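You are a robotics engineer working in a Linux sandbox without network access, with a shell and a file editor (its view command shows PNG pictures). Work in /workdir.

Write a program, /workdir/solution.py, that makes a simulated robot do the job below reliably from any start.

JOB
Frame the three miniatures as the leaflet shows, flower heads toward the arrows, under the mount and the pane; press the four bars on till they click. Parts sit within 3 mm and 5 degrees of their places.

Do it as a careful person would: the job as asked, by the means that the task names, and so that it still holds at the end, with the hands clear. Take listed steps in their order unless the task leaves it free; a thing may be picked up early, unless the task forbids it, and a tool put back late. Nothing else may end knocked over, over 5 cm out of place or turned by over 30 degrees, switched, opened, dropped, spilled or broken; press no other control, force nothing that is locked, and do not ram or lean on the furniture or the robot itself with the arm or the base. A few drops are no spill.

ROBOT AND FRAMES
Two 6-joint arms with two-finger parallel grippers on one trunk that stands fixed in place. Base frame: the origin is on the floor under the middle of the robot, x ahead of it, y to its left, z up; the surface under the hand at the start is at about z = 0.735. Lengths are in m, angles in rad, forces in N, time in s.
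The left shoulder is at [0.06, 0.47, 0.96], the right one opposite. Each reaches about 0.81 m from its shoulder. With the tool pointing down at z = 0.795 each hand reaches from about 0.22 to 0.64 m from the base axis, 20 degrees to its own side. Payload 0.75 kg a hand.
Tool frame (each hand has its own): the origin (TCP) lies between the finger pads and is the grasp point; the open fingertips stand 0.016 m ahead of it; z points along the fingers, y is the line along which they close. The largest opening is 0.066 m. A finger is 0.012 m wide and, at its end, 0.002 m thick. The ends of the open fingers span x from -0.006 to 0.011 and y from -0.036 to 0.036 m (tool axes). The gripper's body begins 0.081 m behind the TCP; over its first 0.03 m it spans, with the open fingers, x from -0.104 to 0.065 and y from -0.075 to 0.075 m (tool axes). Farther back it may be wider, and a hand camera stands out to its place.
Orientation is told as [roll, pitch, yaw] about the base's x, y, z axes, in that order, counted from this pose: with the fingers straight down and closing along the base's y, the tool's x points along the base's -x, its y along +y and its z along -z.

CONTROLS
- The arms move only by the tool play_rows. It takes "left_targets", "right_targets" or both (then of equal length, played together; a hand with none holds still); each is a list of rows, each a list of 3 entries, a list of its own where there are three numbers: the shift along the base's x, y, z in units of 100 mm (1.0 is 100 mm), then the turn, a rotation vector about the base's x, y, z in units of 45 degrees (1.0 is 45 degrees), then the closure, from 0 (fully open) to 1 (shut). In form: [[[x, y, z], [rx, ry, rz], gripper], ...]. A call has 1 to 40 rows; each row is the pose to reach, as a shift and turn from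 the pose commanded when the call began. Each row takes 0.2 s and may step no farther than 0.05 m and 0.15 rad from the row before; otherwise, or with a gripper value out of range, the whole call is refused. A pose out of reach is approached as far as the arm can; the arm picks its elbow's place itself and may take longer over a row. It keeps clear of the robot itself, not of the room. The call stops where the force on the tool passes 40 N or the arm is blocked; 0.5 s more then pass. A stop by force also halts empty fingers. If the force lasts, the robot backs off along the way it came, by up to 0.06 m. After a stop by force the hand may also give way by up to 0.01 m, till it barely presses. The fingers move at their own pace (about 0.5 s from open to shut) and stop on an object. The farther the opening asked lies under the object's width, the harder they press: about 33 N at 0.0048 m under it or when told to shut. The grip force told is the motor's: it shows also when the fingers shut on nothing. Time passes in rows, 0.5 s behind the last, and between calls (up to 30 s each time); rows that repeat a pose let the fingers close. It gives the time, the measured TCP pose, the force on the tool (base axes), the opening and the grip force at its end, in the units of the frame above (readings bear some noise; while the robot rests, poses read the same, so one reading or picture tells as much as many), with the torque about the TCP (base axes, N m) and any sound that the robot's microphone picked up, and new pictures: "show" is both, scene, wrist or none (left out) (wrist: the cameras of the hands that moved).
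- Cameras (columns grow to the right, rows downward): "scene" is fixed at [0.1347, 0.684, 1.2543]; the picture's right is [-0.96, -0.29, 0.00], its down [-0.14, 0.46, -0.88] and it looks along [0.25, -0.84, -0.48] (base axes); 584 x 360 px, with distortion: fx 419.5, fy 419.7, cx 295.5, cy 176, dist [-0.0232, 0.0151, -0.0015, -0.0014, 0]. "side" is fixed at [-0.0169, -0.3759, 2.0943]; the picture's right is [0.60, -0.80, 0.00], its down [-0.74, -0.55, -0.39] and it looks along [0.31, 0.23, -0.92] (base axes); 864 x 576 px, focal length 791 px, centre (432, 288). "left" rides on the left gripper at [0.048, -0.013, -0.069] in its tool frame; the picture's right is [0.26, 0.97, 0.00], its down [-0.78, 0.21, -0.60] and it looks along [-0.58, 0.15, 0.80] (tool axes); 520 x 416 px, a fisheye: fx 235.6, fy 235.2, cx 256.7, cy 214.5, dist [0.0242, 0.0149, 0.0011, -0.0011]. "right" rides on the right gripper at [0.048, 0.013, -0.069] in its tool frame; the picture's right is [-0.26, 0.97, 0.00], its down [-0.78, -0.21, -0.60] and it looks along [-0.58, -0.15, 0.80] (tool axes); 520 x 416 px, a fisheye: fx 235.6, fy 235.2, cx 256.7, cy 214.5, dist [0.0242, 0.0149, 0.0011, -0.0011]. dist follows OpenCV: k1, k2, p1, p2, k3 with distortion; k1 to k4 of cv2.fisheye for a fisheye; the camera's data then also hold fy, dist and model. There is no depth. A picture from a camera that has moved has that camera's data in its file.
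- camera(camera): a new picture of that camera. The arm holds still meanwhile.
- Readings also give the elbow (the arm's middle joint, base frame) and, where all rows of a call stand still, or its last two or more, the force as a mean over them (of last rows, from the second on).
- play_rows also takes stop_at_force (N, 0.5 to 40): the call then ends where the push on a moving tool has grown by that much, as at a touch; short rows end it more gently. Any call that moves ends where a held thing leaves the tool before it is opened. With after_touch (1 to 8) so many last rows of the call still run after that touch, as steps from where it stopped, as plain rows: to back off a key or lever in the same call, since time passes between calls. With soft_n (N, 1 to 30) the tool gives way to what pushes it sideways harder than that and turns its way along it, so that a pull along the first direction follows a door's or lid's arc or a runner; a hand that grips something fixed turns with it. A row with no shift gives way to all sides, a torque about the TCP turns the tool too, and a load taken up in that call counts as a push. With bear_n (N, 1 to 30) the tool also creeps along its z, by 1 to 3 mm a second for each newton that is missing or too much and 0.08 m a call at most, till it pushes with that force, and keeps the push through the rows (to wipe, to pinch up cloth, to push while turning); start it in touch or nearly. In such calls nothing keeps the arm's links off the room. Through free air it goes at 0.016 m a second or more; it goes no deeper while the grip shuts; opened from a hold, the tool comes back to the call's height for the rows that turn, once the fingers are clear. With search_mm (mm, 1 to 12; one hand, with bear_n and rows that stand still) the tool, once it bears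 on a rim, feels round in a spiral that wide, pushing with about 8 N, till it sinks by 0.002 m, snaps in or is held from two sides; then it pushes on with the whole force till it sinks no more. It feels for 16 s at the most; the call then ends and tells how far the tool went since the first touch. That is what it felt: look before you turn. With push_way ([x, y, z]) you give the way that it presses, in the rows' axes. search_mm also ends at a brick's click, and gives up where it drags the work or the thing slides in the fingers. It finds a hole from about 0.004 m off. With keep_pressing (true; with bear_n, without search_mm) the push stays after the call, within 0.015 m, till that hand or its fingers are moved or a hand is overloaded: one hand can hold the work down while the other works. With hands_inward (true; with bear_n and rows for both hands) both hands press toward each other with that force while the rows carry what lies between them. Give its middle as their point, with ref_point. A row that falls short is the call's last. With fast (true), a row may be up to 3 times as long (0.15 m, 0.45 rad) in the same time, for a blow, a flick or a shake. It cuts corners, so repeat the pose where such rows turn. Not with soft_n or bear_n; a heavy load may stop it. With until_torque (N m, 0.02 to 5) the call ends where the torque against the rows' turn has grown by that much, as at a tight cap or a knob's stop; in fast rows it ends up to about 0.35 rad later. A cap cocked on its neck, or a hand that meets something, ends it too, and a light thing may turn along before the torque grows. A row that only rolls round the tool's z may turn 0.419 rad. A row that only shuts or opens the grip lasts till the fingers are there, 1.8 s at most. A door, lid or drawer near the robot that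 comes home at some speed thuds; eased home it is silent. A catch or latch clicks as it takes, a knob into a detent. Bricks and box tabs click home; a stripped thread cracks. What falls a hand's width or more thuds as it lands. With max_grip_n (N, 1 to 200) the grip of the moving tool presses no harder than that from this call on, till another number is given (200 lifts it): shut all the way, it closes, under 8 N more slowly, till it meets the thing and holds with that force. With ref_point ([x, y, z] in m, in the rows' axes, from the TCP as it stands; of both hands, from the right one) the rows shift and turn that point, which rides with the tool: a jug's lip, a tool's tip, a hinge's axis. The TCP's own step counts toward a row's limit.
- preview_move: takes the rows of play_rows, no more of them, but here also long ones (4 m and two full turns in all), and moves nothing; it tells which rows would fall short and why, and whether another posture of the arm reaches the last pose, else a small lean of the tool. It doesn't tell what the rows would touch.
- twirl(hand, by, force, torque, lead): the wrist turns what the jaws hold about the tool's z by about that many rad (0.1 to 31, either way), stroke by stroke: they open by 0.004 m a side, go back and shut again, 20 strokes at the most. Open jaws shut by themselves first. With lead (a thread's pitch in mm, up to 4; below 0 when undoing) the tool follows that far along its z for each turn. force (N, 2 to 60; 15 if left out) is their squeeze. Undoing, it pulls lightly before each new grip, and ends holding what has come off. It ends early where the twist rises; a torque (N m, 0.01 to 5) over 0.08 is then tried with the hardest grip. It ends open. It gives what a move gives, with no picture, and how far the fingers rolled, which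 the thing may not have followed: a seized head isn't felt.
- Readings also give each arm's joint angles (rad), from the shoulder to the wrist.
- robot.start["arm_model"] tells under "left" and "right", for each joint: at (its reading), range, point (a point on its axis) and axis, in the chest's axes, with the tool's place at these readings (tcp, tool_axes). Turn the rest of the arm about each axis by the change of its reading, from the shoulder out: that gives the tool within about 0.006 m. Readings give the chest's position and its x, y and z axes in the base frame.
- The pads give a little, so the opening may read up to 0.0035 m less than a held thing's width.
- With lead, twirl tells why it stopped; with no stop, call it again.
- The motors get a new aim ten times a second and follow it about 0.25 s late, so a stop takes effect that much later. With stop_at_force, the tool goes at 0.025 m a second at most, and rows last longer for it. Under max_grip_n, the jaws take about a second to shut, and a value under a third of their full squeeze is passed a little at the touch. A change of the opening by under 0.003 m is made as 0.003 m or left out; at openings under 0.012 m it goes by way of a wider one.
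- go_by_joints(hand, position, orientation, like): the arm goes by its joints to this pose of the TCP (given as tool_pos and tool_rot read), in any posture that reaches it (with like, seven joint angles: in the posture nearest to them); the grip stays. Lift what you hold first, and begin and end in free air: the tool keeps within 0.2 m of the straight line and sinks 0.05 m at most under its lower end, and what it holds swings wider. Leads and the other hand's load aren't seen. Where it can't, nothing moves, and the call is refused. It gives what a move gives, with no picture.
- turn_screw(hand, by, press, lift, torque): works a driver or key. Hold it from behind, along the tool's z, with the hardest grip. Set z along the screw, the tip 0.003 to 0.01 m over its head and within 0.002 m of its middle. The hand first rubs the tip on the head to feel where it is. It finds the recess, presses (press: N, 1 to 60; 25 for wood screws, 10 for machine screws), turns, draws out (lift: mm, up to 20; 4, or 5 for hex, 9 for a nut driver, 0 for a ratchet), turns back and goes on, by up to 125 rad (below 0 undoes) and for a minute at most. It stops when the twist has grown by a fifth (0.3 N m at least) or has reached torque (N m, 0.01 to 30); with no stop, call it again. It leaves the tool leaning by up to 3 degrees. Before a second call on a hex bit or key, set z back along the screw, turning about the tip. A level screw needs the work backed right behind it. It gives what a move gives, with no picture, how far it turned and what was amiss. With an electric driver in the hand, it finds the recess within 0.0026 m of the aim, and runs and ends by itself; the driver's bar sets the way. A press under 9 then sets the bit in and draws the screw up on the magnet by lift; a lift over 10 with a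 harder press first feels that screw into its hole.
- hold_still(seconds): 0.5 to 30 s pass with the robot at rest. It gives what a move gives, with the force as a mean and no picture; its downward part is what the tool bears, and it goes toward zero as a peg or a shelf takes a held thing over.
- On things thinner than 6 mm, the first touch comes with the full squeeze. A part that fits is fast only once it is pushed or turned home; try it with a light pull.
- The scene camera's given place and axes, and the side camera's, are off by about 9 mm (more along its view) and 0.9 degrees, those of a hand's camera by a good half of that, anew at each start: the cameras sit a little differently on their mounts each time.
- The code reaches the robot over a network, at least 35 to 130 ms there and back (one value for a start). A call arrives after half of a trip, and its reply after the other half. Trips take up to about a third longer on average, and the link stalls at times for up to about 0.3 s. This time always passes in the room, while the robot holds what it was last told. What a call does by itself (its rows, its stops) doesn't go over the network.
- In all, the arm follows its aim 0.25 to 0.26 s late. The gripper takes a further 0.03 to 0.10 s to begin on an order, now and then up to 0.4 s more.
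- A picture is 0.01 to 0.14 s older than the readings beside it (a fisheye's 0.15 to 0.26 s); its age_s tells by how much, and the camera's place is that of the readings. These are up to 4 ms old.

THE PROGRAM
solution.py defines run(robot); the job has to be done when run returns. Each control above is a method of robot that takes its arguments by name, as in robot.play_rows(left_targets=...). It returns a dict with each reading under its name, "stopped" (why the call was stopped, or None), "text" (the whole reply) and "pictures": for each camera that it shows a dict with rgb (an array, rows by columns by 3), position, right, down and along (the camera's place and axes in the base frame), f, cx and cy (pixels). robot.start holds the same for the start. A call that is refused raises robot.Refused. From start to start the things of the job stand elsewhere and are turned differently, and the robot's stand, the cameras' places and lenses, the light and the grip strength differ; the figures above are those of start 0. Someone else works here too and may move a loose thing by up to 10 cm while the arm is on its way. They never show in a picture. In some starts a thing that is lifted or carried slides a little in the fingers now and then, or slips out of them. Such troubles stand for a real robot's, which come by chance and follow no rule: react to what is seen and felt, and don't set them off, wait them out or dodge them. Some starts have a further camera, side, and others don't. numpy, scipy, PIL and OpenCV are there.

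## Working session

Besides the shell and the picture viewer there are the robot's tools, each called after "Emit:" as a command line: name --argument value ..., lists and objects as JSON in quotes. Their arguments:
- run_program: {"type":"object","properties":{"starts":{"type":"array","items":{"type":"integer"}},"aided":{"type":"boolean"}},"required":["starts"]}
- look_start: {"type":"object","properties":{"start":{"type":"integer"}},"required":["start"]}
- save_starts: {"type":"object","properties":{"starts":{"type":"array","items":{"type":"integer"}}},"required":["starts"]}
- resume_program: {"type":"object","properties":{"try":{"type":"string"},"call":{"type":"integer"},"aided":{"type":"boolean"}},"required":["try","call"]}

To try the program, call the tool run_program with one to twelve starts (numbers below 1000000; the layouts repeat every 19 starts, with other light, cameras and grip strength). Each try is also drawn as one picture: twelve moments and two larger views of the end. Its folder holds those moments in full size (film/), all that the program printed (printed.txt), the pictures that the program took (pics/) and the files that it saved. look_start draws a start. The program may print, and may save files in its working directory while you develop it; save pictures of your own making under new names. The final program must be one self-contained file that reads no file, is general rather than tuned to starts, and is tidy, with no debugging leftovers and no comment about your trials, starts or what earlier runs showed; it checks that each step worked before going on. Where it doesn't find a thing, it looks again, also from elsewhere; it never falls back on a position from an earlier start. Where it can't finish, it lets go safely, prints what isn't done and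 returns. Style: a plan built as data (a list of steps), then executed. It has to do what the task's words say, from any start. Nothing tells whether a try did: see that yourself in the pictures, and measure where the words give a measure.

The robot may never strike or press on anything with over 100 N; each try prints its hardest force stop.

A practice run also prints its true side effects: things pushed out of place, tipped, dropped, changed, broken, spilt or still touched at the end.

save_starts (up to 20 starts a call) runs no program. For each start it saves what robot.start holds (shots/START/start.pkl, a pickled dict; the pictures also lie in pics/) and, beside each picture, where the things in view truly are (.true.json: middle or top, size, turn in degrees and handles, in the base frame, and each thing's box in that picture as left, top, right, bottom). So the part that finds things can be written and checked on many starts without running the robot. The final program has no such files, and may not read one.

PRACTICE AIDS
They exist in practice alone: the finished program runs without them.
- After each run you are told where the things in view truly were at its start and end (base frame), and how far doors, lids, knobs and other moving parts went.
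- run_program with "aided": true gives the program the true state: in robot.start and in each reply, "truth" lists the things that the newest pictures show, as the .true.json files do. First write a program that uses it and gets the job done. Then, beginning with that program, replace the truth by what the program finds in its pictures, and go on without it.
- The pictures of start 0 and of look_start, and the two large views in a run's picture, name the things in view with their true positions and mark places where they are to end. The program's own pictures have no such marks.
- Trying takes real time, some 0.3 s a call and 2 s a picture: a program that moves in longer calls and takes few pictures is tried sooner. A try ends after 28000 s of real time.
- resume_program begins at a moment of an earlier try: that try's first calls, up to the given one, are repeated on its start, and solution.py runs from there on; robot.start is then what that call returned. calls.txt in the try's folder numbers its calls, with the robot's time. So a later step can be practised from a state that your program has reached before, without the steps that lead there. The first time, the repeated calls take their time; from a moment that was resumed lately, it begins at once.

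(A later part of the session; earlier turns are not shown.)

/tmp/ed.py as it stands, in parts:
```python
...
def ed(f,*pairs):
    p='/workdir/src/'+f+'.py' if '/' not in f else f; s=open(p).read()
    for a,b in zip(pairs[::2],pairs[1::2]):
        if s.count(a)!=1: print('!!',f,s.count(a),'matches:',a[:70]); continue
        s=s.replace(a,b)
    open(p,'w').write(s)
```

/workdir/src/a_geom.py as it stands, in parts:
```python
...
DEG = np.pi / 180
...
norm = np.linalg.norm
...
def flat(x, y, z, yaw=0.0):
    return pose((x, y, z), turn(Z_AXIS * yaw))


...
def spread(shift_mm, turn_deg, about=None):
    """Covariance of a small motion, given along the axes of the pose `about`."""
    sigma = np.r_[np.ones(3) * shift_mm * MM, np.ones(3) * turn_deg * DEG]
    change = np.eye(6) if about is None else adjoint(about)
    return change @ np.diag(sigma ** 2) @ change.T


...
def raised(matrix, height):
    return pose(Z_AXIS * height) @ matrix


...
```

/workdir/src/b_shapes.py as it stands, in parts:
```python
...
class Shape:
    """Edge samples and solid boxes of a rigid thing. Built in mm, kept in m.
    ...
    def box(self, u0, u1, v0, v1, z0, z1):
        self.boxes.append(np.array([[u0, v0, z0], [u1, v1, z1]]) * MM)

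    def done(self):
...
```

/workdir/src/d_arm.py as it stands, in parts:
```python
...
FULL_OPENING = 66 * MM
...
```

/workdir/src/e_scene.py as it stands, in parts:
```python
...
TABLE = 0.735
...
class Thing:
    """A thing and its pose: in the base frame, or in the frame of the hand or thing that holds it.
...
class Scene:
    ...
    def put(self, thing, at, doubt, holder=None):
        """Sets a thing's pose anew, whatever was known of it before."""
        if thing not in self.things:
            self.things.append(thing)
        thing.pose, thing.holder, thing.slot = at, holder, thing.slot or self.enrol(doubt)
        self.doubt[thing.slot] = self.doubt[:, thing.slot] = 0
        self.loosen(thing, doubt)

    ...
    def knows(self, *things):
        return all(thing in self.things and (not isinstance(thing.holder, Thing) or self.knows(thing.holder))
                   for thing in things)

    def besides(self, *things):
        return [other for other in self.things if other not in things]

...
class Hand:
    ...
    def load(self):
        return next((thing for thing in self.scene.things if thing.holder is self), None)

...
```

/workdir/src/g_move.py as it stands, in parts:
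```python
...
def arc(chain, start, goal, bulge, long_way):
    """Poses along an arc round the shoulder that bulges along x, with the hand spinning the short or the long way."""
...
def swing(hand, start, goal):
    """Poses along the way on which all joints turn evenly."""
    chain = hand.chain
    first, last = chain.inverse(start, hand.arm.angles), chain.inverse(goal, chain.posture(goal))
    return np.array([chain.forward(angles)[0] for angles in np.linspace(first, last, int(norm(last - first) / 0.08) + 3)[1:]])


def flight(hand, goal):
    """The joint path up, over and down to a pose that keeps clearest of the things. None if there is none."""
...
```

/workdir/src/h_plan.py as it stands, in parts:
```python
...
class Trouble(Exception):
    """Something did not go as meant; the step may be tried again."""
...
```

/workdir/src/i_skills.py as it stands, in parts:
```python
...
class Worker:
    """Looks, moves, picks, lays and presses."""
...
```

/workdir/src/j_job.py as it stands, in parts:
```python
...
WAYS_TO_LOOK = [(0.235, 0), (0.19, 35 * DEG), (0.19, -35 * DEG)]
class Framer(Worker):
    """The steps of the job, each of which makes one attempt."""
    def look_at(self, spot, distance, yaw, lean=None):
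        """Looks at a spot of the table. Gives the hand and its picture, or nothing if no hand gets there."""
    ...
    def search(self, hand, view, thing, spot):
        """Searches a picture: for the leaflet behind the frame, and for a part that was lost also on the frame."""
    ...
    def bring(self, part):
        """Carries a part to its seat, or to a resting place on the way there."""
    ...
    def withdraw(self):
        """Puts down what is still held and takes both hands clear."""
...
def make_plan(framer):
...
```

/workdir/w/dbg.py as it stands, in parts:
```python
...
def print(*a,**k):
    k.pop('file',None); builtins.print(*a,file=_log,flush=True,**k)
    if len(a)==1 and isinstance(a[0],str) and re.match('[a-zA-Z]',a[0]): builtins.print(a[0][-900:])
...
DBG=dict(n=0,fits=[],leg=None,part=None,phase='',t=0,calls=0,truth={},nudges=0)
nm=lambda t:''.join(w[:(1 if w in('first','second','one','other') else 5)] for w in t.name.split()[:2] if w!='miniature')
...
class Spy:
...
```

```bash
cd /workdir; cat src/j_job.py; cat w/dbg.py; cat w/x11.py; cat w/mk.sh
```

```text
# ---------------------------------------------------------------- the job

TABLE_SPOTS = [(0.3, -0.03), (0.51, -0.08), (0.52, -0.28), (0.55, -0.47), (0.3, -0.42), (0.3, -0.22),
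               (0.3, 0.1), (0.48, 0.2), (0.48, 0.38), (0.3, 0.35)]
WALL_PIECE = 33.6 * MM
WAYS_TO_LOOK = [(0.235, 0), (0.19, 35 * DEG), (0.19, -35 * DEG)]


class Framer(Worker):
    """The steps of the job, each of which makes one attempt."""

    def look_at(self, spot, distance, yaw, lean=None):
        """Looks at a spot of the table. Gives the hand and its picture, or nothing if no hand gets there."""
        axes = leaning_down(yaw, -np.interp(spot[0], (0.3, 0.65), (0, 33 * DEG)) if lean is None else lean)
        tool = pose((max(spot[0], 0.28), spot[1], TABLE) - distance * axes[:, 2], axes)
        for hand in sorted(self.hands, key=lambda hand: (bool(hand.load()), abs(hand.chain.shoulder[1] - spot[1]))):
            room = distances(carry(tool, hand.bulk()), self.scene.besides(hand.load())).min()
            if room > 0.012 and strain(hand, hand.chain.wrist(tool)) < np.inf and hand.can_take(tool, FULL_OPENING):
                self.travel(hand, tool, FULL_OPENING)
                return hand, self.look(hand)[0]
        return None, None

    def search(self, hand, view, thing, spot):
        """Searches a picture: for the leaflet behind the frame, and for a part that was lost also on the frame."""
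        frame, discover = self.kit.frame, partial(self.scene.discover, hand, view, thing)
        if thing is self.kit.leaflet:
            return discover(*(frame.now()[:2, 3] + [(0, -0.2), (0.3, 0.2)]), self.scene.things)
        if discover(np.add(spot, (-0.17, -0.25)), np.add(spot, (0.3, 0.25)), self.scene.things):
            return True
        alike = [bar for bar in self.kit.bars if bar.seated and isinstance(thing, Bar)]
        return (isinstance(thing, Part) and thing.lost_at is not None and self.scene.knows(frame)
                and discover(frame.now()[:2, 3] - 0.13, frame.now()[:2, 3] + 0.13, alike, frame))

    def find(self, things, also=()):
        """Looks for things, first where they were lost and then all over the table, and for some more on the way."""
        lost = [thing.lost_at[:2, 3] for thing in things if thing.lost_at is not None and not self.scene.knows(thing)]
        stops = [(spot, way, ()) for spot in lost for way in WAYS_TO_LOOK]
        stops += [(spot, way, () if way[1] else also) for way in WAYS_TO_LOOK for spot in TABLE_SPOTS]
        for spot, way, extra in stops:
            missing = [thing for thing in (*extra, *things) if not self.scene.knows(thing)]
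            if not missing:
                return
            hand, view = self.look_at(spot, *way)
            for thing in missing if hand else ():
                if self.search(hand, view, thing, spot):
                    self.kit.spanned = np.vstack([self.kit.spanned, carry(thing.now(), thing.shape.hull)])
                    thing.lost_at = thing.lost_at if thing.back_in_place() else None
        if not self.scene.knows(*things):
            raise Trouble("not found: " + ", ".join(thing.name for thing in things if not self.scene.knows(thing)))

    def find_parts(self):
        self.find(self.kit.loose_parts(), self.kit.boards)
        self.furnish_board()

    def furnish_board(self):
        """Gives the board on which the pictures lay at first its stands."""
        kit = self.kit
        if kit.pictures_spot is None:
            kit.pictures_spot = np.median([part.now()[:3, 3] for part in (*kit.miniatures, kit.mount, kit.pane)], 0)
        for board in kit.boards:
            if self.scene.knows(board) and norm(board.now()[:3, 3] - kit.pictures_spot) < 0.15:
                board.shape = board_shape(stands=True)

    def read_leaflet(self):
        """Gives each miniature the seat in which the leaflet's drawing from above shows its flower."""
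        leaflet, hues = self.kit.leaflet, []
        for distance, yaw in ((0.165, 0), (0.18, 20 * DEG), (0.18, -20 * DEG)):
            foot = carry(leaflet.now(), DRAWN_WINDOWS[1] * X_AXIS)
            hand, view = self.look_at(foot[:2], distance, yaw, -40 * DEG)
            at = hand and inv(hand.camera()) @ leaflet.now()
            if hand and view.shows(view.project(carry(at, DRAWN_WINDOWS))).all():
                hues.append(leaflet.hues(view, at))
                scores = {order: np.mean(hues, 0)[order, range(3)].sum() for order in itertools.permutations(range(3))}
                second, best = sorted(scores, key=scores.get)[-2:]
                if scores[best] > scores[second] + 0.03:
                    for miniature, window in zip(self.kit.miniatures, best):
                        miniature.seats = (flat((window - 1) * 60 * MM, 0, 13.8 * MM),)
                    return
        self.lose(leaflet, "could not be read")

    def overreach(self, reach):
        """How far the frame lies beyond where the nearer arm, stretched so far, gets to its middle."""
        x, y, _ = self.kit.frame.now()[:3, 3]
        ahead, across, _ = min((np.abs((x, y, 0) - hand.chain.shoulder) for hand in self.hands), key=norm)
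        return ahead - np.sqrt(reach ** 2 - (across - 0.085) ** 2)

    def frame_is_near(self):
        return self.overreach(0.58) < 0 or any(bar.seated for bar in self.kit.bars)

    def pull_frame(self):
        """Takes the frame by its near wall, between two notches, and draws it as far as is needed and there is room."""
        frame = self.kit.frame
        for part in filter(None, (hand.load() for hand in self.hands)):
            self.put_down(part)
        others = [thing for thing in self.scene.besides(frame, self.kit.table) if thing.holder is not frame]
        outline = carry(frame.now(), frame.shape.points * (1, 1, 0.2))
        pulls = np.linspace(self.overreach(0.555), self.overreach(0.575), 6)
        pull = next((pull for pull in pulls if distances(outline - pull * X_AXIS, others).min() > 6 * MM), pulls[-1])
        grips, awkward = leaning_grips([(0, np.pi / 2, -39 * MM, 16 * MM)])
        grips, away = np.vstack([pose(u * X_AXIS) @ grips for u in (-0.03, 0.03)]), pose(-pull * X_AXIS)
        tools = np.array([frame.now() @ grips, away @ frame.now() @ grips])
        hand, column = easiest(self.hands, tools, opening_for(WALL_PIECE), self.scene.things, np.tile(awkward, 2))
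        self.grasp(hand, frame, grips[column], WALL_PIECE)
        start = hand.now()
        with suppress(Trouble):
            self.steer(hand, raised(away @ start, MM), free=False)
        self.jaws(hand, opening_for(WALL_PIECE))
        drawn = hand.now() @ inv(start) @ frame.pose
        self.scene.put(frame, flat(*drawn[:2, 3], frame.pose[2, 3], yaw_of(drawn)), frame.lying(3, 3))
        self.lift_off(hand)

    def next_leg(self, part):
        taken = [bar.pose[:3, 3] for bar in self.kit.bars if bar.seated]
        goals = [(self.kit.frame, seat) for seat in part.seats if all(norm(seat[:3, 3] - spot) > 0.02 for spot in taken)]
        cost, leg = route(self.scene, part, goals)
        if cost > 2 * LEG_COST:
            cost, leg = route(self.scene, part, goals, resting_places(self.scene, self.kit, part))
        if leg is None:
            with suppress(Trouble):
                self.find(self.kit.boards)
            self.furnish_board()
            raise Trouble(f"there is no way to bring the {part.name} to its place")
        return leg

    def bring(self, part):
        """Carries a part to its seat, or to a resting place on the way there."""
        if part.holder not in self.hands or not self.scene.knows(part):
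            leg = self.next_leg(part)
            self.pick(leg.hand, part, leg.grip)
        leg = self.next_leg(part)
        self.clicks_counted = self.clicks()
        try:
            stuck = not self.lay(part, leg) and leg.support is self.kit.frame
        except Trouble:
            if part in self.scene.things or part.misfit(leg.target())[0] > 10 * MM:
                raise
            stuck = False
        if stuck:
            self.put_down(part)
            raise Trouble(f"the {part.name} does not go in from this grip")
        self.release(part, leg)
        if part.seated and isinstance(part, Miniature):
            self.build_in(part)

    def build_in(self, part):
        """Counts a part as a piece of the frame from now on."""
        frame = self.kit.frame
        seat = min(part.seats, key=lambda seat: part.misfit(frame.now() @ seat)[0])
        part.pose = seat if isinstance(part, Bar) else flat(*part.pose[:2, 3], seat[2, 3], yaw_of(part.pose))
        part.seated = part.fast = True
        self.scene.forget(part)
        if part.inlaid:
            frame.shape = frame.shape.topped(part.inlaid, part.pose)

    def feel_pane(self):
        """Feels whether the pane lies lower than the frame's rim, and rubs it in while it doesn't."""
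        frame, mount, pane = self.kit.frame, self.kit.mount, self.kit.pane
        rim, middle = np.array([(30, -39, 25), (0, 0, 24)]) * MM
        hand, axes = toucher(self.scene, carry(frame.now(), [rim, middle]))
        level = self.touch(hand, axes, frame, rim)
        for size in np.array([3, 5, 8, 0]) * MM:
            depth = level - self.touch(hand, axes, frame, middle)
            if depth > 0.4 * MM or not size:
                break
            self.rub_about(hand, size)
            self.lift_off(hand)
        self.lift_off(hand)
        if depth > 3.2 * MM:
            self.lose(pane, "is not in the frame")
        if depth <= 0.4 * MM:
            pane.pose, pane.seated = flat(*pane.pose[:2, 3], rim[2], yaw_of(pane.pose)), False
            raise Trouble("the pane lies on the rim")
        self.build_in(mount)
        self.build_in(pane)

    def press(self, bar):
        """Presses a bar on until it clicks. While it doesn't, its ends are rubbed onto their pins; at last it is laid anew."""
        top, end = bar.shape.size * Z_AXIS, max(bar.shape.size[0] - 27 * MM, 0) * X_AXIS
        for loose_ends in ((), (top - end, top + end)):
            for point in loose_ends:
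                hand, axes = toucher(self.scene, carry(bar.now(), [point]))
                self.touch(hand, axes, bar, point)
                self.rub_about(hand, 2 * MM)
                self.lift_off(hand)
            hand, axes = toucher(self.scene, carry(bar.now(), [top]))
            self.touch(hand, axes, bar, top)
            if self.clicks() > self.clicks_counted or self.bear_down(hand):
                self.build_in(bar)
                return self.lift_off(hand)
            hand.shunned.append(hand.now())
            self.scene.loosen(bar, spread(1, 1))
            self.lift_off(hand)
        bar.seated = False

    def withdraw(self):
        """Puts down what is still held and takes both hands clear."""
        for hand in sorted(self.hands, key=lambda hand: hand.load() is None):
            for last_try in (False, False, True, True):
                with suppress(Trouble, hand.robot.Refused):
                    if hand.load() and last_try:
                        self.let_go(hand)
                    elif hand.load():
                        self.put_down(hand.load())
                    self.park(hand)
                    break


@dataclass
class Step:
    name: str
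    attempt: Callable
    done: Callable
    tries: int


def make_plan(framer):
    kit = framer.kit

    def laying(part):
        return Step(f"lay the {part.name} in", partial(framer.bring, part), lambda: part.seated, 14)

    def pressing(bar):
        return Step(f"press the {bar.name} on", partial(framer.press, bar), lambda: bar.fast, 6)

    return [
        Step("find the frame", partial(framer.find, [kit.frame]), lambda: framer.scene.knows(kit.frame), 3),
        Step("find the leaflet", partial(framer.find, [kit.leaflet]), lambda: framer.scene.knows(kit.leaflet), 3),
        Step("read the leaflet", framer.read_leaflet, lambda: all(part.seats for part in kit.miniatures), 3),
        Step("find the parts", framer.find_parts, lambda: framer.scene.knows(*kit.loose_parts()), 3),
        Step("bring the frame within reach", framer.pull_frame, framer.frame_is_near, 4),
        *map(laying, (*kit.miniatures, kit.mount, kit.pane)),
        Step("feel that the pane lies flat", framer.feel_pane, lambda: kit.pane.fast, 5),
        *(step for bar in kit.bars for step in (laying(bar), pressing(bar))),
    ]


def run(robot):
    framer = Framer(robot)
    plan = make_plan(framer)
    while (step := next((step for step in plan if not step.done()), None)) and step.tries:
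        try:
            step.attempt()
        except (Trouble, robot.Refused) as trouble:
            print(f"{step.name}: {trouble}")
        step.tries -= not step.done()
    framer.withdraw()
    print("Not done: " + "; ".join(step.name for step in plan if not step.done()) if step else "Done.")
import pickle,time,re,traceback
np.set_printoptions(suppress=True,precision=1,linewidth=220)
import builtins
_log=open('log.txt','w')
def print(*a,**k):
    k.pop('file',None); builtins.print(*a,file=_log,flush=True,**k)
    if len(a)==1 and isinstance(a[0],str) and re.match('[a-zA-Z]',a[0]): builtins.print(a[0][-900:])
def draw(v,items,s=2,gamma=.7):
    im=cv2.resize((255*(v.rgb[...,::-1].clip(0,255)/255)**gamma).astype(np.uint8),None,fx=s,fy=s,interpolation=cv2.INTER_CUBIC)
    for sh,at,hid in items:
        idx,px,n,c,w=v.edges(sh,at,hid)
        if not len(idx): continue
        o,st=v.steps(px,n,c,2,1.0); ok=((np.abs(o)<.7)&(st>0)).any(1)
        for p,k in zip(px,ok): cv2.circle(im,tuple(np.rint(((p+.5)*s-.5)*16).astype(int)),14,(0,255,0) if k else (0,0,255),-1,cv2.LINE_AA,4)
    return im
DBG=dict(n=0,fits=[],leg=None,part=None,phase='',t=0,calls=0,truth={},nudges=0)
nm=lambda t:''.join(w[:(1 if w in('first','second','one','other') else 5)] for w in t.name.split()[:2] if w!='miniature')
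_match=Scene.match
def match(self,hand,view,thing,extra=0,start=None):
    fit,acc=_match(self,hand,view,thing,extra,start); rec=[thing,fit,self.hiders(hand,thing),False,six_of(inv(self.sight(hand,thing)[0])@fit.pose),np.ndim(extra)>0]
    DBG['fits'].append(rec)
    def accept(): rec[3]=True; acc()
    return fit,accept
Scene.match=match
_look=Worker.look
def look(self,hand,*a):
    DBG['fits']=[]; view,fits=_look(self,hand,*a); DBG['n']+=1; n=DBG['n']
    recs=[r for r in DBG['fits'] if (fits[r[0]] is r[1] if r[0] in fits else not r[5])]
    s=' '.join('%s%s%s:%d/%.2f%s%s'%(nm(t),'' if ok else '=' if t in fits else '!','W'*wide,f.found,f.share,'x%.2f'%f.crosswise if f.crosswise<.8 and(t in a or t.holder is hand) else '','' if max(norm(e[:3])*1e3,norm(e[3:])/DEG)<1 else '(%.1fmm,%.1fd)'%(norm(e[:3])*1e3,norm(e[3:])/DEG)) for t,f,h,ok,e,wide in recs if t in a or t is DBG['part'] or t is self.kit.frame and f.found>6 or f.found>20 and (not ok or max(norm(e[:3])*1e3,norm(e[3:])/DEG)>2))
    print(' L%d t=%.0f c%d n%d %s'%(n,DBG['t'],DBG['calls'],DBG['nudges'],s),end=''); DBG['nudges']=0
    p,leg=DBG['part'],DBG['leg']
    if DBG['phase'] in('pick','lay','release'):
        if p.holder is hand: e=six_of(inv(leg.grip)@inv(p.pose)); print('\n     held',e[:3]*1e3,e[3:]/DEG,end='')
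        elif DBG['phase']=='pick': e=gap(p.now()@leg.grip,hand.now()); print('\n     tool',e[:3]*1e3,e[3:]/DEG,end='')
        if DBG['phase']!='pick': e=six_of(inv(leg.target())@p.now()); print('  part',e[:3]*1e3,e[3:]/DEG,'F',np.array(hand.arm.reply[hand.side+'_contact_force']),end='')
        print(' w %.1f'%(hand.arm.opening*1e3),end='')
    print()
    cv2.imwrite('L%03d.jpg'%n,draw(view,[(t.sought,f.pose,h) for t,f,h,ok,e,wide in recs]))
    pickle.dump(dict(lens=DBG['W'].hands[0].robot.start['pictures'][hand.side]|dict(rgb=None),seated={p.name:p.pose for p in self.kit.parts if p.fast},side=hand.side,camera=hand.camera(),tool=hand.now(),opening=hand.arm.opening,mount=hand.lens.mount,call=DBG['calls'],things={t.name:(t.now(),t.holder and getattr(t.holder,'name','hand')) for t in self.scene.things},rgb=cv2.imencode('.png',view.rgb.astype(np.uint8))[1]),open('L%03d.pkl'%n,'wb'))
    return view,fits
Worker.look=look
def wrap(name):
    f=getattr(Worker,name)
    def g(self,part,leg):
        DBG.update(part=part,leg=leg,phase=name)
        if name!='release': print('==',name,part.name,leg.hand.side,'grip',leg.grip[:3,3]*1e3,'lean %.0f roll %.0f'%(np.arcsin(leg.grip[2,0])/DEG,np.arcsin(leg.grip[2,1])/DEG),'on',leg.support.name,'from',part.now()[:3,3]*1e3,'to',leg.target()[:3,3]*1e3)
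        try: return f(self,leg.hand,part,leg.grip) if name=='pick' else f(self,part,leg)
        finally: DBG['phase']=''
    setattr(Worker,name,g)
for _n in('pick','lay','release'): wrap(_n)
_pick=Worker.pick
Worker.pick=lambda self,hand,part,grip:_pick(self,part,Leg(hand,grip,self.kit.table,inv(self.kit.table.now())@part.now()))
_touch=Worker.touch
def touch(self,hand,axes,thing,point):
    print('== touch',thing.name,point*1e3,hand.side,'lean %.0f'%(np.arccos(-axes[2,2])/DEG)); DBG['phase']='touch'; z=_touch(self,hand,axes,thing,point)
    print('   tips',carry(inv(thing.now())@hand.now(),FINGERTIPS)*1e3,'z %.2f'%(z*1e3),'F',hand.arm.reply[hand.side+'_contact_force']); DBG.update(phase='push',p0=hand.now(),hand=hand); return z
Worker.touch=touch
_lower=Worker.lower
def lower(self,*a): ok=_lower(self,*a); print('   ->lower',ok); return ok
Worker.lower=lower
_rub=Worker.rub
def rub(self,*a): print('   RUB',end=''); _rub(self,*a)
Worker.rub=rub
_lift=Worker.lift_off
def lift_off(self,hand): DBG['phase']=''; print(); _lift(self,hand)
Worker.lift_off=lift_off
_nudge=Worker.nudge
def nudge(self,hand,goal,*a,**k):
    DBG['nudges']+=1; _nudge(self,hand,goal,*a,**k)
    if DBG['phase']=='pick' and isinstance(DBG['part'],Sheet):
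        R=DBG['part'].now()[:3,:3].T; print('   ~ %.1f %.1f %.1f'%tuple(R@(carry(hand.now(),FINGERTIPS)-carry(goal,FINGERTIPS))*1e3),end='')
Worker.nudge=nudge
_disc=Scene.discover
def discover(self,hand,view,thing,*a,**k):
    ok=_disc(self,hand,view,thing,*a,**k)
    if ok: print('   found',thing.name,thing.now()[:3,3]*1e3,'%.0f'%(yaw_of(thing.now())/DEG),'tilt %.0f'%(np.arccos(thing.now()[2,2])/DEG))
    return ok
Scene.discover=discover
_hues=Leaflet.hues
def hues(self,view,at): h=_hues(self,view,at); print('   hues',(h*100).round(0).tolist()); return h
Leaflet.hues=hues
class Spy:
    def __init__(s,r): s.r=r; s.start=r.start; s.Refused=r.Refused
    def __getattr__(s,n):
        def f(**k):
            rep=getattr(s.r,n)(**k); DBG['calls']+=1; DBG['t']=rep.get('t',DBG['t'])
            for l in rep['text'].split('\n'):
                if re.search('heard|stopped|short by',l): print('   >> c%d'%DBG['calls'],l[:200])
            for t in rep.get('truth',()) if n=='camera' else ():
                key=t['name']; c=np.array(t['centre']); old=DBG['truth'].setdefault(key,[])
                if all(norm(c-o)>.006 for o in old):
                    held=DBG['part'] is not None and isinstance(DBG['part'].holder,Hand) and DBG['part'].name.split()[-2:][0] in key and DBG['part'] in DBG['W'].scene.things
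                    if len(old)>=1+('bar' in key and 'board' not in key) and not held: print('   TRUTH',key,c*1e3,t['yaw'],t['tilt'])
                    if not held: old.append(c)
            return rep
        return f
_take=Arm.take
def take(self,reply):
    _take(self,reply)
    if DBG['phase']=='push' and DBG['hand'].arm is self: print('  ',gap(DBG['p0'],DBG['hand'].now())[:3]*1e3,'%.0fN'%reply[self.side+'_contact_force'][2],end='')
Arm.take=take
_init=Worker.__init__
def init(self,robot): _init(self,robot); DBG['W']=self
Worker.__init__=init
_run=run
def run(robot):
    t0=time.time()
    try: _run(Spy(robot))
    except Exception: print(traceback.format_exc())
    print('robot time %.0f real %.0f cpu %.0f looks %d'%(DBG['t'],time.time()-t0,time.process_time(),DBG['n']))
_follow=Arm.follow
MOVES=[]
def follow(self,path,free=True):
    b,tr=self.angles,self.learnt.copy(); ok=_follow(self,path,free)
    MOVES.append(dict(side=self.side,call=DBG['calls'],n=len(path),free=free,before=b,prev=([b]+list(path))[-2],goal=path[-1],got=self.angles,cmd=self.chain.inverse(self.aim,self.angles),trail=tr,lead=self.trail(self.angles,np.zeros(6))[0],reach=norm(self.chain.wrist(self.read)-self.chain.shoulder),err=gap(self.chain.forward(path[-1])[0],self.read),ok=ok))
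    if len(MOVES)%5==0 or DBG['phase']=='pick': pickle.dump(MOVES,open('moves.pkl','wb'))
    return ok
Arm.follow=follow
def run(robot):
    robot=Spy(robot); F=Framer(robot); kit=F.kit
    for step in make_plan(F)[:4]:
        if 'read' not in step.name: step.attempt()
    def pics(spot):
        for way in WAYS_TO_LOOK:
            hand,view=F.look_at(spot,*way)
            if hand: print('  pic',DBG['n'])
    def tip(part,tips,holds):
        part.tips,part.original,part.holds=tips,part,lambda:holds
        for _ in range(3):
            try:
                if not F.scene.knows(part): F.find([part])
                F.turn_over(part); break
            except Trouble as e: print('trouble %s'%e)
        h=[h for h in F.hands if norm(h.now()[:3,3]-part.lost_at[:3,3])<.1]
        if h: print('released %s at %s q %s tool z %s'%(part.name,part.lost_at[:3,3]*1e3,h[0].arm.angles,h[0].now()[:3,2]))
        pics(part.lost_at[:2,3])
    tip(kit.miniatures[0],[turn(a*s*110*DEG) for a in(X_AXIS,Y_AXIS) for s in(1,-1)],[(0,yaw,o*MM,1.2*MM) for yaw in(0,np.pi/2) for o in(-12,12)])
    ob=Thing('x',miniature_shape(),np.eye(4)); ob.shape=miniature_shape(True); ob.shape.boxes*=1.6; ob.shape.done(); F.scene.put(ob,flat(*kit.miniatures[0].lost_at[:2,3],TABLE),spread(1,1))
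    for bar in(kit.short_bars[0],kit.long_bars[0]):
        u=bar.shape.size[0]
        tip(bar,[turn(X_AXIS*s*75*DEG) for s in(1,-1)],[(0,0,o*u,5*MM) for o in(-.45,.45)])
        ob=Thing('x',miniature_shape(True),np.eye(4)); ob.shape.boxes*=1.6; ob.shape.done(); F.scene.put(ob,flat(*bar.lost_at[:2,3],TABLE),spread(1,1))
    F.withdraw()
#!/bin/bash
# mk.sh test.py : solution.py = sources + test
cd /workdir; python3 - "$@" <<'P'
import sys,glob,re
s='\n\n\n'.join(open(f).read().strip() for f in sorted(glob.glob('src/[a-y]_*.py'))+sys.argv[1:])+'\n'
open('solution.py','w').write(re.sub(r'\n{4,}','\n\n\n',s))
P
python3 -c "import ast;ast.parse(open('/workdir/solution.py').read())"
```

```bash
cd /workdir; cat w/p2.py w/p1.py w/dev.py w/ed.py w/lk.py w/pl.sh; tail -5 runs/022_start1/log.txt; tail -5 runs/022_start7/log.txt; head -30 w/truth.txt
```

```text
__name__='x'; exec(open('/workdir/w/p1.py').read())
for S in [int(a) for a in sys.argv[1:]] or range(19):
  s='%d:'%S
  for which in range(3):
    sc,H,K=build(S); t0=time.time()
    p=(K.miniatures[0],K.short_bars[0],K.long_bars[0])[which]
    if which==0: p.tips=[a*s*105*DEG for a in(X_AXIS,Y_AXIS) for s in(1,-1)]; holds=[(0,yaw,o*MM,1.2*MM) for yaw in(0,np.pi/2) for o in(-12,12)]
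    else: p.tips=[X_AXIS*s*75*DEG for s in(1,-1)]; holds=[(0,0,o*p.shape.size[0],5*MM) for o in(-.45,.45)]
    grips,aw=leaning_grips(holds)
    aw+=[(tipped(p,g)[1]/.006)**2 for g in grips]; others=sc.besides(p)
    try:
        hand,col=easiest(H,[p.now()@grips],p.opening,others,aw); grip=grips[col]; T,drop=tipped(p,grip); start=raised(p.now()@grip,.03)
        hand.arm.angles=hand.angles_for(start,hand.chain.posture(start)); sc.put(p,inv(grip),spread(1,1),hand)
        s+=' | %s lean %.0f'%(hand.side[0],np.arcsin(grip[2,0])/DEG)
        g=tipping_pose(sc,K,p); path=flight(hand,g); s+=' at %s drop %.0f'%((g[:2,3]*1e3).round(),1e3*(carry(g@p.pose,p.shape.hull)[:,2].min()-TABLE))
        s+=' rows %s'%(path and len(path))
        if path:
            hand.arm.angles=path[-1]; sc.forget(p); b=flight(hand,pose((0.3, np.copysign(0.52, hand.chain.shoulder[1]), 0.92), leaning_down(0))); s+=' back %s'%(b and len(b))
    except Trouble as e: s+=' '+str(e)
    s+=' %.0fs'%(time.time()-t0)
  print(s,flush=True)
exec(open('/workdir/w/d0.py').read())
def build(S):
    st=pickle.load(open(f'/workdir/shots/{S}/start.pkl','rb')); sc=Scene(); H=[Hand(Fake(st),sc,s) for s in('left','right')]; K=Kit(); tiny=spread(.01,.01)
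    for t in(K.table,K.trunk): sc.put(t,t.rest,tiny)
    L,Sh=list(K.long_bars),list(K.short_bars)
    for t in truth_of(S):
        n=t['name']; c=np.array(t['centre']); y=t['yaw']*DEG; z=t['foot_top_z'][0]; at=flat(c[0],c[1],z,y)
        if 'triple' in n: th=K.frame
        elif 'for pictures' in n: th=K.boards[0]; th.shape=board_shape(stands=True)
        elif 'board' in n: th=K.boards[1]
        elif 'leaflet' in n:
            if K.leaflet in sc.things: continue
            th=K.leaflet; at=flat(c[0]-.06,c[1],0,y)@th.rest
        elif 'miniature' in n: k=['pink','purple','yellow'].index(n.split()[0]); th=K.miniatures[k]; th.seats=(flat(.06*(k-1),0,.0138),)
        elif 'mount' in n: th=K.mount
        elif 'pane' in n: th=K.pane
        elif 'long' in n: th=L.pop(0); at=flat(c[0],c[1],max(c[2]-.0063,TABLE+.006*(t['tilt']>0)),y)
        elif 'short' in n: th=Sh.pop(0); at=flat(c[0],c[1],max(c[2]-.0063,TABLE+.006*(t['tilt']>0)),y+np.pi/2)
        else: continue
        sc.put(th,at,tiny)
    K.spanned=np.vstack([carry(t.now(),t.shape.hull) for t in sc.besides(K.table,K.trunk)])
    return sc,H,K
if __name__=='__main__':
  for S in [int(a) for a in sys.argv[1:]] or range(19):
    sc,H,K=build(S); t0=time.time(); s='%d:'%S; tiny=spread(.01,.01)
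    if S==16: K.frame.pose=pose((-.08,0,0))@K.frame.pose
    for p in K.miniatures+[K.mount,K.pane]+K.bars:
        s+=' '+''.join(w[:2] for w in p.name.split()[:2])+'['
        for k in range(4):
            taken=[q.pose[:3,3] for q in K.bars if q.seated]
            goals=[(K.frame,x) for x in p.seats if all(norm(x[:3,3]-t)>.01 for t in taken)]
            c,leg=route(sc,p,goals)
            if c>2*LEG_COST: c,leg=route(sc,p,goals,resting_places(sc,K,p))
            if leg is None: s+='NONE'; break
            s+='%s%.0f/%.0f'%(leg.hand.side[0],c-10,np.arcsin(leg.grip[2,0])/DEG)+('' if abs(leg.grip[2,1])<.01 else 'roll%.0f'%(np.arcsin(leg.grip[2,1])/DEG))
            sc.put(p,leg.place,tiny,leg.support)
            if leg.support is K.frame: p.seated=True; break
            s+='(%d,%d,%d) '%(*(p.now()[:2,3]*1e3),yaw_of(p.now())/DEG)
        if p in K.bars or p is K.pane:
            h,ax=best_touch(sc,[carry(p.now(),p.shape.size*Z_AXIS)]); s+=' '+(h.side[0].upper()+'%.0f'%(np.arccos(-ax[2,2])/DEG) if h else 'NOTOUCH')
        s+=']'
    print(s,'%.0fs'%(time.time()-t0),flush=True)
import sys,pickle,glob,time,json; sys.path.insert(0,'/workdir/w')
for f in sorted(glob.glob('/workdir/src/[a-y]_*.py')): exec(compile(open(f).read(),f,'exec'))
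np.set_printoptions(suppress=True,precision=2,linewidth=200)
from kin import rmat,Kin,J6
def campose(d): return pose(d['position'],squared_up(np.array([d['right'],d['down'],d['along']]).T))
def draw(v,items,s=2,gamma=.7):
    im=cv2.resize((255*(v.rgb[...,::-1].clip(0,255)/255)**gamma).astype(np.uint8),None,fx=s,fy=s,interpolation=cv2.INTER_CUBIC)
    m=cv2.resize(v.clear.astype(np.uint8),None,fx=s,fy=s,interpolation=cv2.INTER_NEAREST)
    cv2.drawContours(im,cv2.findContours(m,cv2.RETR_LIST,cv2.CHAIN_APPROX_NONE)[0],-1,(255,120,0),1)
    for it in items:
        sh,at=it[:2]; hid=it[2] if len(it)>2 else ()
        idx,px,n,c,w=v.edges(sh,at,hid)
        if not len(idx): continue
        o,st=v.steps(px,n,c,2,1.0); ok=((np.abs(o)<.7)&(st>0)).any(1)
        for p,k in zip(px,ok): cv2.circle(im,tuple(np.rint(((p+.5)*s-.5)*16).astype(int)),16 if s>1.5 else 8,(0,255,0) if k else (0,0,255),-1,cv2.LINE_AA,4)
    return im
def sheet(ims,out,cols=3):
    ims=list(ims)
    while len(ims)%cols and len(ims)>cols: ims.append(ims[0]*0)
    cv2.imwrite(out,np.vstack([np.hstack(ims[k:k+cols]) for k in range(0,len(ims),cols)]))
def toolpose(r,h): return pose(r[h+'_tool_pos'],rmat(r[h+'_tool_rot']))
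def lenses(st):
    o={}
    for h in('left','right'):
        o[h]=Lens(st['pictures'][h],toolpose(st,h)); assert o[h].calibrate(st['pictures'][h]['rgb'],st[h+'_grip_width'])
    return o
import sys
def ed(f,*pairs):
    p='/workdir/src/'+f+'.py' if '/' not in f else f; s=open(p).read()
    for a,b in zip(pairs[::2],pairs[1::2]):
        if s.count(a)!=1: print('!!',f,s.count(a),'matches:',a[:70]); continue
        s=s.replace(a,b)
    open(p,'w').write(s)
from dev import *
_L={}
def lens_for(start,side):
    if (start,side) not in _L:
        st=pickle.load(open(f'/workdir/shots/{start}/start.pkl','rb'))
        _L[start,side]=Lens(st['pictures'][side],toolpose(st,side))
    return _L[start,side]
def look(run,n):
    d=pickle.load(open(f'/workdir/runs/{run}/L{n:03d}.pkl','rb'))
    if 'lens' in d:
        lens=Lens(dict(d['lens'],rgb=cv2.imdecode(d['rgb'],1)),np.eye(4))
    else: lens=lens_for(int(run.split('start')[1]),d['side'])
    if not np.allclose(lens.mount,d['mount']): lens.mount,lens.masks=d['mount'],{}
    d['view']=View(lens,cv2.imdecode(d['rgb'],1),d['opening']); return d
def allthings(kit): return {t.name:t for t in [kit.table,kit.trunk,kit.frame,kit.leaflet,*kit.boards,*kit.parts]}
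def hiders(d,T,name): return [(T[n].shape,inv(d['camera'])@p) for n,(p,h) in d['things'].items() if n!=name and not(T[n].shape.glassy or T[n].shape.plain)]
#!/bin/sh
# pl.sh run from to [width]: log lines, one look per line
sed -n "$2,$3p" runs/$1/log.txt | awk '/^     (held|tool)/{sub(/^ +/," "); printf "%s",$0; next} {printf "\n%s",$0}' | sed 's/  */ /g' | cut -c1-${4:-200}
 L17 t=112 c41 n0 pink=:70/0.99 frame:56/0.82
     held [-0.3  0.  -0.1] [-0.1 -0.3 -0.2] w 40.9
trouble no hand gets there
trouble no hand gets there
trouble no hand gets there
 L19 t=132 c54 n0 pink=:75/1.00 frame:52/0.93
     held [-0.5  0.  -0.2] [ 0.  -0.1 -0.4] w 40.8
trouble the left hand has no clear way to its goal
trouble the left hand has no clear way to its goal
trouble the left hand has no clear way to its goal
--- 0
triple picture frame         [0.453, -0.128, 0.751] [0.225, 0.095, 0.031] -82.0 0 [0.735, 0.766] 
pink cosmos miniature        [0.368, 0.078, 0.749] [0.042, 0.042, 0.006] -83.0 0 [0.746, 0.752] 
purple agapanthus miniature  [0.348, 0.237, 0.749] [0.042, 0.042, 0.006] -83.0 0 [0.746, 0.752] 
yellow daisy miniature       [0.358, 0.157, 0.749] [0.042, 0.042, 0.006] -83.0 0 [0.746, 0.752] 
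green window mount           [0.442, 0.168, 0.75] [0.19, 0.06, 0.002] -83.0 0 [0.749, 0.751] 
clear pane                   [0.532, 0.179, 0.75] [0.19, 0.06, 0.002] -83.0 0 [0.749, 0.751] 
long frame bar               [0.557, -0.261, 0.746] [0.225, 0.021, 0.013] -92.0 2 [0.735, 0.757] 
long frame bar               [0.454, -0.428, 0.747] [0.225, 0.021, 0.013] -97.0 0 [0.741, 0.754] 
short frame bar              [0.684, -0.451, 0.741] [0.021, 0.052, 0.013] -102.0 0 [0.735, 0.748] 
short frame bar              [0.338, -0.13, 0.741] [0.021, 0.052, 0.013] 25.0 0 [0.735, 0.748] 
board for frame bars         [0.429, -0.425, 0.738] [0.28, 0.25, 0.006] -97.0 0 [0.735, 0.741] 
leaflet                      [0.672, -0.135, 0.882] [0.42, 0.121, 0.295] -90.0 0 [0.735, 1.03] 
board for pictures           [0.442, 0.168, 0.742] [0.28, 0.25, 0.014] -83.0 0 [0.735, 0.749] 
--- 1
triple picture frame         [0.404, -0.03, 0.751] [0.225, 0.095, 0.031] -85.0 0 [0.735, 0.766] 
pink cosmos miniature        [0.327, 0.173, 0.749] [0.042, 0.042, 0.006] -83.0 0 [0.746, 0.752] 
purple agapanthus miniature  [0.308, 0.331, 0.749] [0.042, 0.042, 0.006] -83.0 0 [0.746, 0.752] 
yellow daisy miniature       [0.318, 0.252, 0.749] [0.042, 0.042, 0.006] -83.0 0 [0.746, 0.752] 
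green window mount           [0.402, 0.262, 0.75] [0.19, 0.06, 0.002] -83.0 0 [0.749, 0.751] 
clear pane                   [0.491, 0.272, 0.75] [0.19, 0.06, 0.002] -83.0 0 [0.749, 0.751] 
long frame bar               [0.496, -0.154, 0.746] [0.225, 0.021, 0.013] 89.0 2 [0.735, 0.757] 
long frame bar               [0.4, -0.317, 0.747] [0.225, 0.021, 0.013] -96.0 0 [0.741, 0.754] 
short frame bar              [0.293, -0.298, 0.747] [0.021, 0.052, 0.013] 72.0 0 [0.741, 0.754] 
short frame bar              [0.277, -0.182, 0.747] [0.021, 0.052, 0.013] -142.0 0 [0.741, 0.754] 
board for frame bars         [0.375, -0.314, 0.738] [0.28, 0.25, 0.006] -96.0 0 [0.735, 0.741] 
board for pictures           [0.402, 0.262, 0.742] [0.28, 0.25, 0.014] -83.0 0 [0.735, 0.749] 
leaflet                      [0.622, -0.035, 0.882] [0.42, 0.121, 0.295] -90.0 0 [0.735, 1.03] 
--- 2
triple picture frame         [0.416, -0.122, 0.751] [0.225, 0.095, 0.031] -86.0 0 [0.735, 0.766] 
```

```bash
cd /workdir/w; export OMP_NUM_THREADS=1 OPENBLAS_NUM_THREADS=1
python3 - <<'E'
from ed import ed
ed('g_move','''    arcs = [arc(hand.chain, *over, *way) for way in itertools.product((0, -0.04, 0.04, -0.09, 0.09, -0.15), (False, True))]
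    options = []
    for tools in (*arcs, swing(hand, *over)):
''','''    arcs = [(0, arc(hand.chain, *over, *way)) for way in itertools.product(BULGES, (False, True))]
    options = []
    for cost, tools in (*arcs, (100, swing(hand, *over))):
''','''options.append((len(tools) + (np''','''options.append((cost + len(tools) + (np''','''LONGEST_REACH = 0.587
''','''LONGEST_REACH = 0.587
BULGES = (0, -0.04, 0.04, -0.09, 0.09, -0.15)
''')
ed('h_plan','''    tools = np.reshape(tools, (-1, 4, 4))
    return tools[easiest([hand], [tools], upset.opening, scene.besides(upset), costs)[1]]
''','''    tools = np.reshape(tools, (-1, 4, 4))
    for _, column in itertools.islice(by_ease([hand], [tools], upset.opening, scene.besides(upset), costs), 60):
        if flight(hand, raised(tools[column], 0.01)):
            return tools[column]
    raise Trouble(f"there is no place to turn the {upset.name} over")
''','''def easiest(hands, tools, opening, things, awkward=0):
    """The hand that takes all poses of a column of the tool's poses most easily, and that column."""
''','''def by_ease(hands, tools, opening, things, awkward):
    """The hands that can take all poses of a column of the tool's poses, each with that column, the easiest first."""
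''','''            return hands[side], column
    raise Trouble("no hand gets there")
''','''            yield hands[side], column


def easiest(*choice):
    for hand, column in by_ease(*choice):
        return hand, column
    raise Trouble("no hand gets there")
''')
E
timeout 550 python3 p2.py 1 4 6 7 10 11
```

```text
1: | l lean 35 at [280.  18.] drop 17 rows 56 back 22 1s | r lean 0 at [ 305. -374.] drop 55 rows 30 back 31 2s | r lean 0 at [ 446. -266.] drop 55 rows 33 back 21 1s
4: | l lean 35 at [360.  58.] drop 27 rows 53 back 20 2s | r lean 0 at [ 388. -394.] drop 55 rows 27 back 31 1s | r lean 0 there is no place to turn the first long bar over 2s
6: | l lean 35 at [382. -40.] drop 27 rows 52 back 29 1s | r lean 0 at [ 405. -424.] drop 55 rows 17 back 16 1s | r lean 0 at [ 446. -427.] drop 55 rows 19 back 20 1s
7: | l lean 35 at [380. 118.] drop 17 rows 50 back 20 1s | r lean 0 at [ 365. -294.] drop 55 rows 36 back 31 2s | r lean 5 there is no place to turn the first long bar over 1s
10: | l lean 35 at [500. 418.] drop 17 rows 45 back 20 2s no hand gets there 0s | r lean 0 there is no place to turn the first long bar over 2s
11: | l lean 35 at [387. -47.] drop 17 rows 64 back 25 1s | r lean 0 at [ 405. -504.] drop 55 rows 17 back 16 1s | r lean 0 there is no place to turn the first long bar over 1s
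```

```bash
cd /workdir; grep -H -E "slipped|left the tool" runs/01[2-9]*/log.txt runs/02*/log.txt | cut -c1-170; grep -A12 "slipped" runs/017_start80/log.txt | cut -c1-200 | head -30; python3 - <<'E'
import pickle
st=pickle.load(open('/workdir/shots/1/start.pkl','rb')); print(st.keys())
E
cat shots/1/pics/*scene*.true.json 2>/dev/null | head -50 | tr -d '\n ' | cut -c1-900; ls shots/1 shots/1/pics
```

```text
runs/013_start41/log.txt:   >> c127 stopped in row 5 (right hand): the held thing left the tool; the commanded pose is now the measured one
runs/013_start41/log.txt:lay the purple miniature in: the purple miniature slipped out of the right hand
runs/013_start41/log.txt:   >> c512 stopped in row 8 (right hand): the held thing left the tool; the commanded pose is now the measured one
runs/013_start41/log.txt:find the frame: the pane slipped out of the right hand
runs/017_start80/log.txt:   >> c51 stopped in row 8 (left hand): the held thing left the tool; the commanded pose is now the measured one
runs/017_start80/log.txt:lay the pink miniature in: the pink miniature slipped out of the left hand
runs/017_start82/log.txt:   >> c375 stopped in row 6 (left hand): the held thing left the tool; the commanded pose is now the measured one
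runs/017_start82/log.txt:lay the mount in: the mount slipped out of the left hand
runs/017_start84/log.txt:   >> c267 stopped in row 29 (left hand): the held thing left the tool; the commanded pose is now the measured one
runs/017_start94/log.txt:   >> c61 stopped in row 6 (left hand): the held thing left the tool; the commanded pose is now the measured one
runs/017_start94/log.txt:lay the pink miniature in: the pink miniature slipped out of the left hand
lay the pink miniature in: the pink miniature slipped out of the left hand
   TRUTH pink cosmos miniature [452. 119. 744.] 89.0 180
 L19 t=153 c56 n0 frame:334/0.98(1.2mm,0.2d)
 L20 t=166 c61 n0 frame:422/0.97
 L21 t=178 c66 n0 frame:261/0.98
 L22 t=191 c71 n0 frame:233/0.97
 L23 t=195 c75 n0 frame:357/0.97
 L24 t=200 c77 n0 frame:228/0.95
 L25 t=204 c79 n0 
 L26 t=208 c81 n0 
 L27 t=214 c85 n0 frame:38/0.91(1.3mm,0.2d)
 L28 t=224 c88 n0 frame:76/0.87
 L29 t=229 c92 n0 frame:269/0.98
dict_keys(['stopped', 'text', 't', 'left_tool_pos', 'left_tool_rot', 'left_contact_force', 'left_wrist_torque', 'left_grip_width', 'left_finger_force', 'left_joint angles', 'left_elbow', 'right_tool_pos', 'right_tool_rot', 'right_contact_force', 'right_wrist_torque', 'right_grip_width', 'right_finger_force', 'right_joint angles', 'right_elbow', 'chest position', 'chest axes', 'pictures', 'arm_model'])
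{"time_s":0.0,"things":[{"name":"triplepictureframe","centre":[0.404,-0.03,0.751],"size":[0.225,0.095,0.031],"yaw":-85.0,"tilt":0,"foot_top_z":[0.735,0.766],"box":[267,153,313,190]},{"name":"pinkcosmosminiature","centre":[0.327,0.173,0.749],"size":[0.042,0.042,0.006],"yaw":-83.0,"tilt":0,"foot_top_z":[0.746,0.752],"box":[277,196,294,206]},{"name":"purpleagapanthusminiature","centre":[0.308,0.331,0.749],"size":[0.042,0.042,0.006],"yaw":-83.0,"tilt":0,"foot_top_z":[0.746,0.752],"box":[258,222,276,234]},{"name":"yellowdaisyminiature","centre":[0.318,0.252,0.749],"size":[0.042,0.042,0.006],"yaw":-83.0,"tilt":0,"foot_top_z":[0.746,0.752],"box":[268,209,285,219]},{"name":"greenwindowmount","centre":[0.402,0.262,0.75],"size":[0.19,0.06,0.002],"yaw":-83.0,"tilt":0,"foot_top_z":[0.749,0.751],"box":[230,193,271,227]},{"name":"clearpane","centre":[0.491,0.272,0.75],"size":[0.19,0.06,0.002],"yaw":-8
shots/1:
pics
start.pkl

shots/1/pics:
000_left.json
000_left.png
000_left.true.json
000_right.json
000_right.png
000_right.true.json
000_scene.json
000_scene.png
000_scene.true.json
000_side.json
000_side.png
000_side.true.json
```

```bash
cd /workdir; cat > w/drop.py <<'E'
DROP=dict(arm=False,rng=np.random.default_rng(5),want=lambda part:False,n=0)
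_fly=Worker.fly
def fly(self,hand,goal):
    part=hand.load(); DROP['arm']=bool(part and DROP['want'](part)); DROP['w']=part and part.width
    try: _fly(self,hand,goal)
    finally: DROP['arm']=False
Worker.fly=fly
_get=Spy.__getattr__
def getattr_(s,n):
    f=_get(s,n)
    if n!='play_rows': return f
    def g(**k):
        (key,rows),=k.items()
        if not DROP['arm'] or len(rows)<6: return f(**k)
        DROP['arm']=False; DROP['n']+=1; at=min(int(DROP['rng'].choice([3,4,5,6,8,12])),len(rows)-3)
        rows=[[r[0],r[1],r[2] if i<at else 1-(DROP['w']+.004)/FULL_OPENING] for i,r in enumerate(rows[:at+3])]
        rep=f(**{key:rows}); rep['stopped']='the held thing left the tool'; print('   DROP row %d'%at); return rep
    return g
Spy.__getattr__=getattr_
E
cat > w/x12.py <<'E'
def run(robot):
    robot=Spy(robot); F=Framer(robot); kit=F.kit; DROP['want']=lambda p:True; seen={}; recs=[]
    for step in make_plan(F)[:4]: step.attempt()
    cam=robot.camera
    def camera(**k):
        rep=cam(**k); seen['t']=rep['truth']; return rep
    robot.camera=camera
    for part in kit.bars+kit.miniatures+[kit.mount,kit.pane]:
        for n in range(4 if part in kit.bars else 2):
            k=DROP['n']
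            try: F.bring(part)
            except Trouble as e: print('   trouble %s'%e)
            if DROP['n']==k: 
                if F.scene.knows(part): continue
                if part.lost_at is None: break
            spot=part.lost_at[:2,3]; ok=False; tr=None
            for way in WAYS_TO_LOOK:
                hand,view=F.look_at(spot,*way)
                if not hand: continue
                key=part.name.split()[-2:][0]; c=[t for t in seen['t'] if key in t['name'] and 'board' not in t['name']]
                if c: tr=min(c,key=lambda t:norm(np.array(t['centre'][:2])-spot))
                ok=F.search(hand,view,part,spot); recs.append((DBG['n'],part.name,seen['t'],ok))
                if ok: part.lost_at=None; break
            print('%s %s z %.0f tilt %s L%d'%(nm(part),'ok' if ok else 'MISSED',tr['foot_top_z'][0]*1e3-735 if tr else -1,tr and tr['tilt'],DBG['n']))
            pickle.dump(recs,open('recs.pkl','wb'))
            if not ok:
                if tr:
                    sh=Shape(); s=np.array(tr['size'])*500; sh.box(-s[0],s[0],-s[1],s[1],0,(tr['foot_top_z'][1]-.735)*1e3)
                    F.scene.put(Thing('x',sh.done(),np.eye(4)),flat(*tr['centre'][:2],TABLE,tr['yaw']*DEG),spread(1,1))
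                break
    F.withdraw()
E
w/mk.sh w/dbg.py w/drop.py w/x12.py
```

```text
(no output)
```

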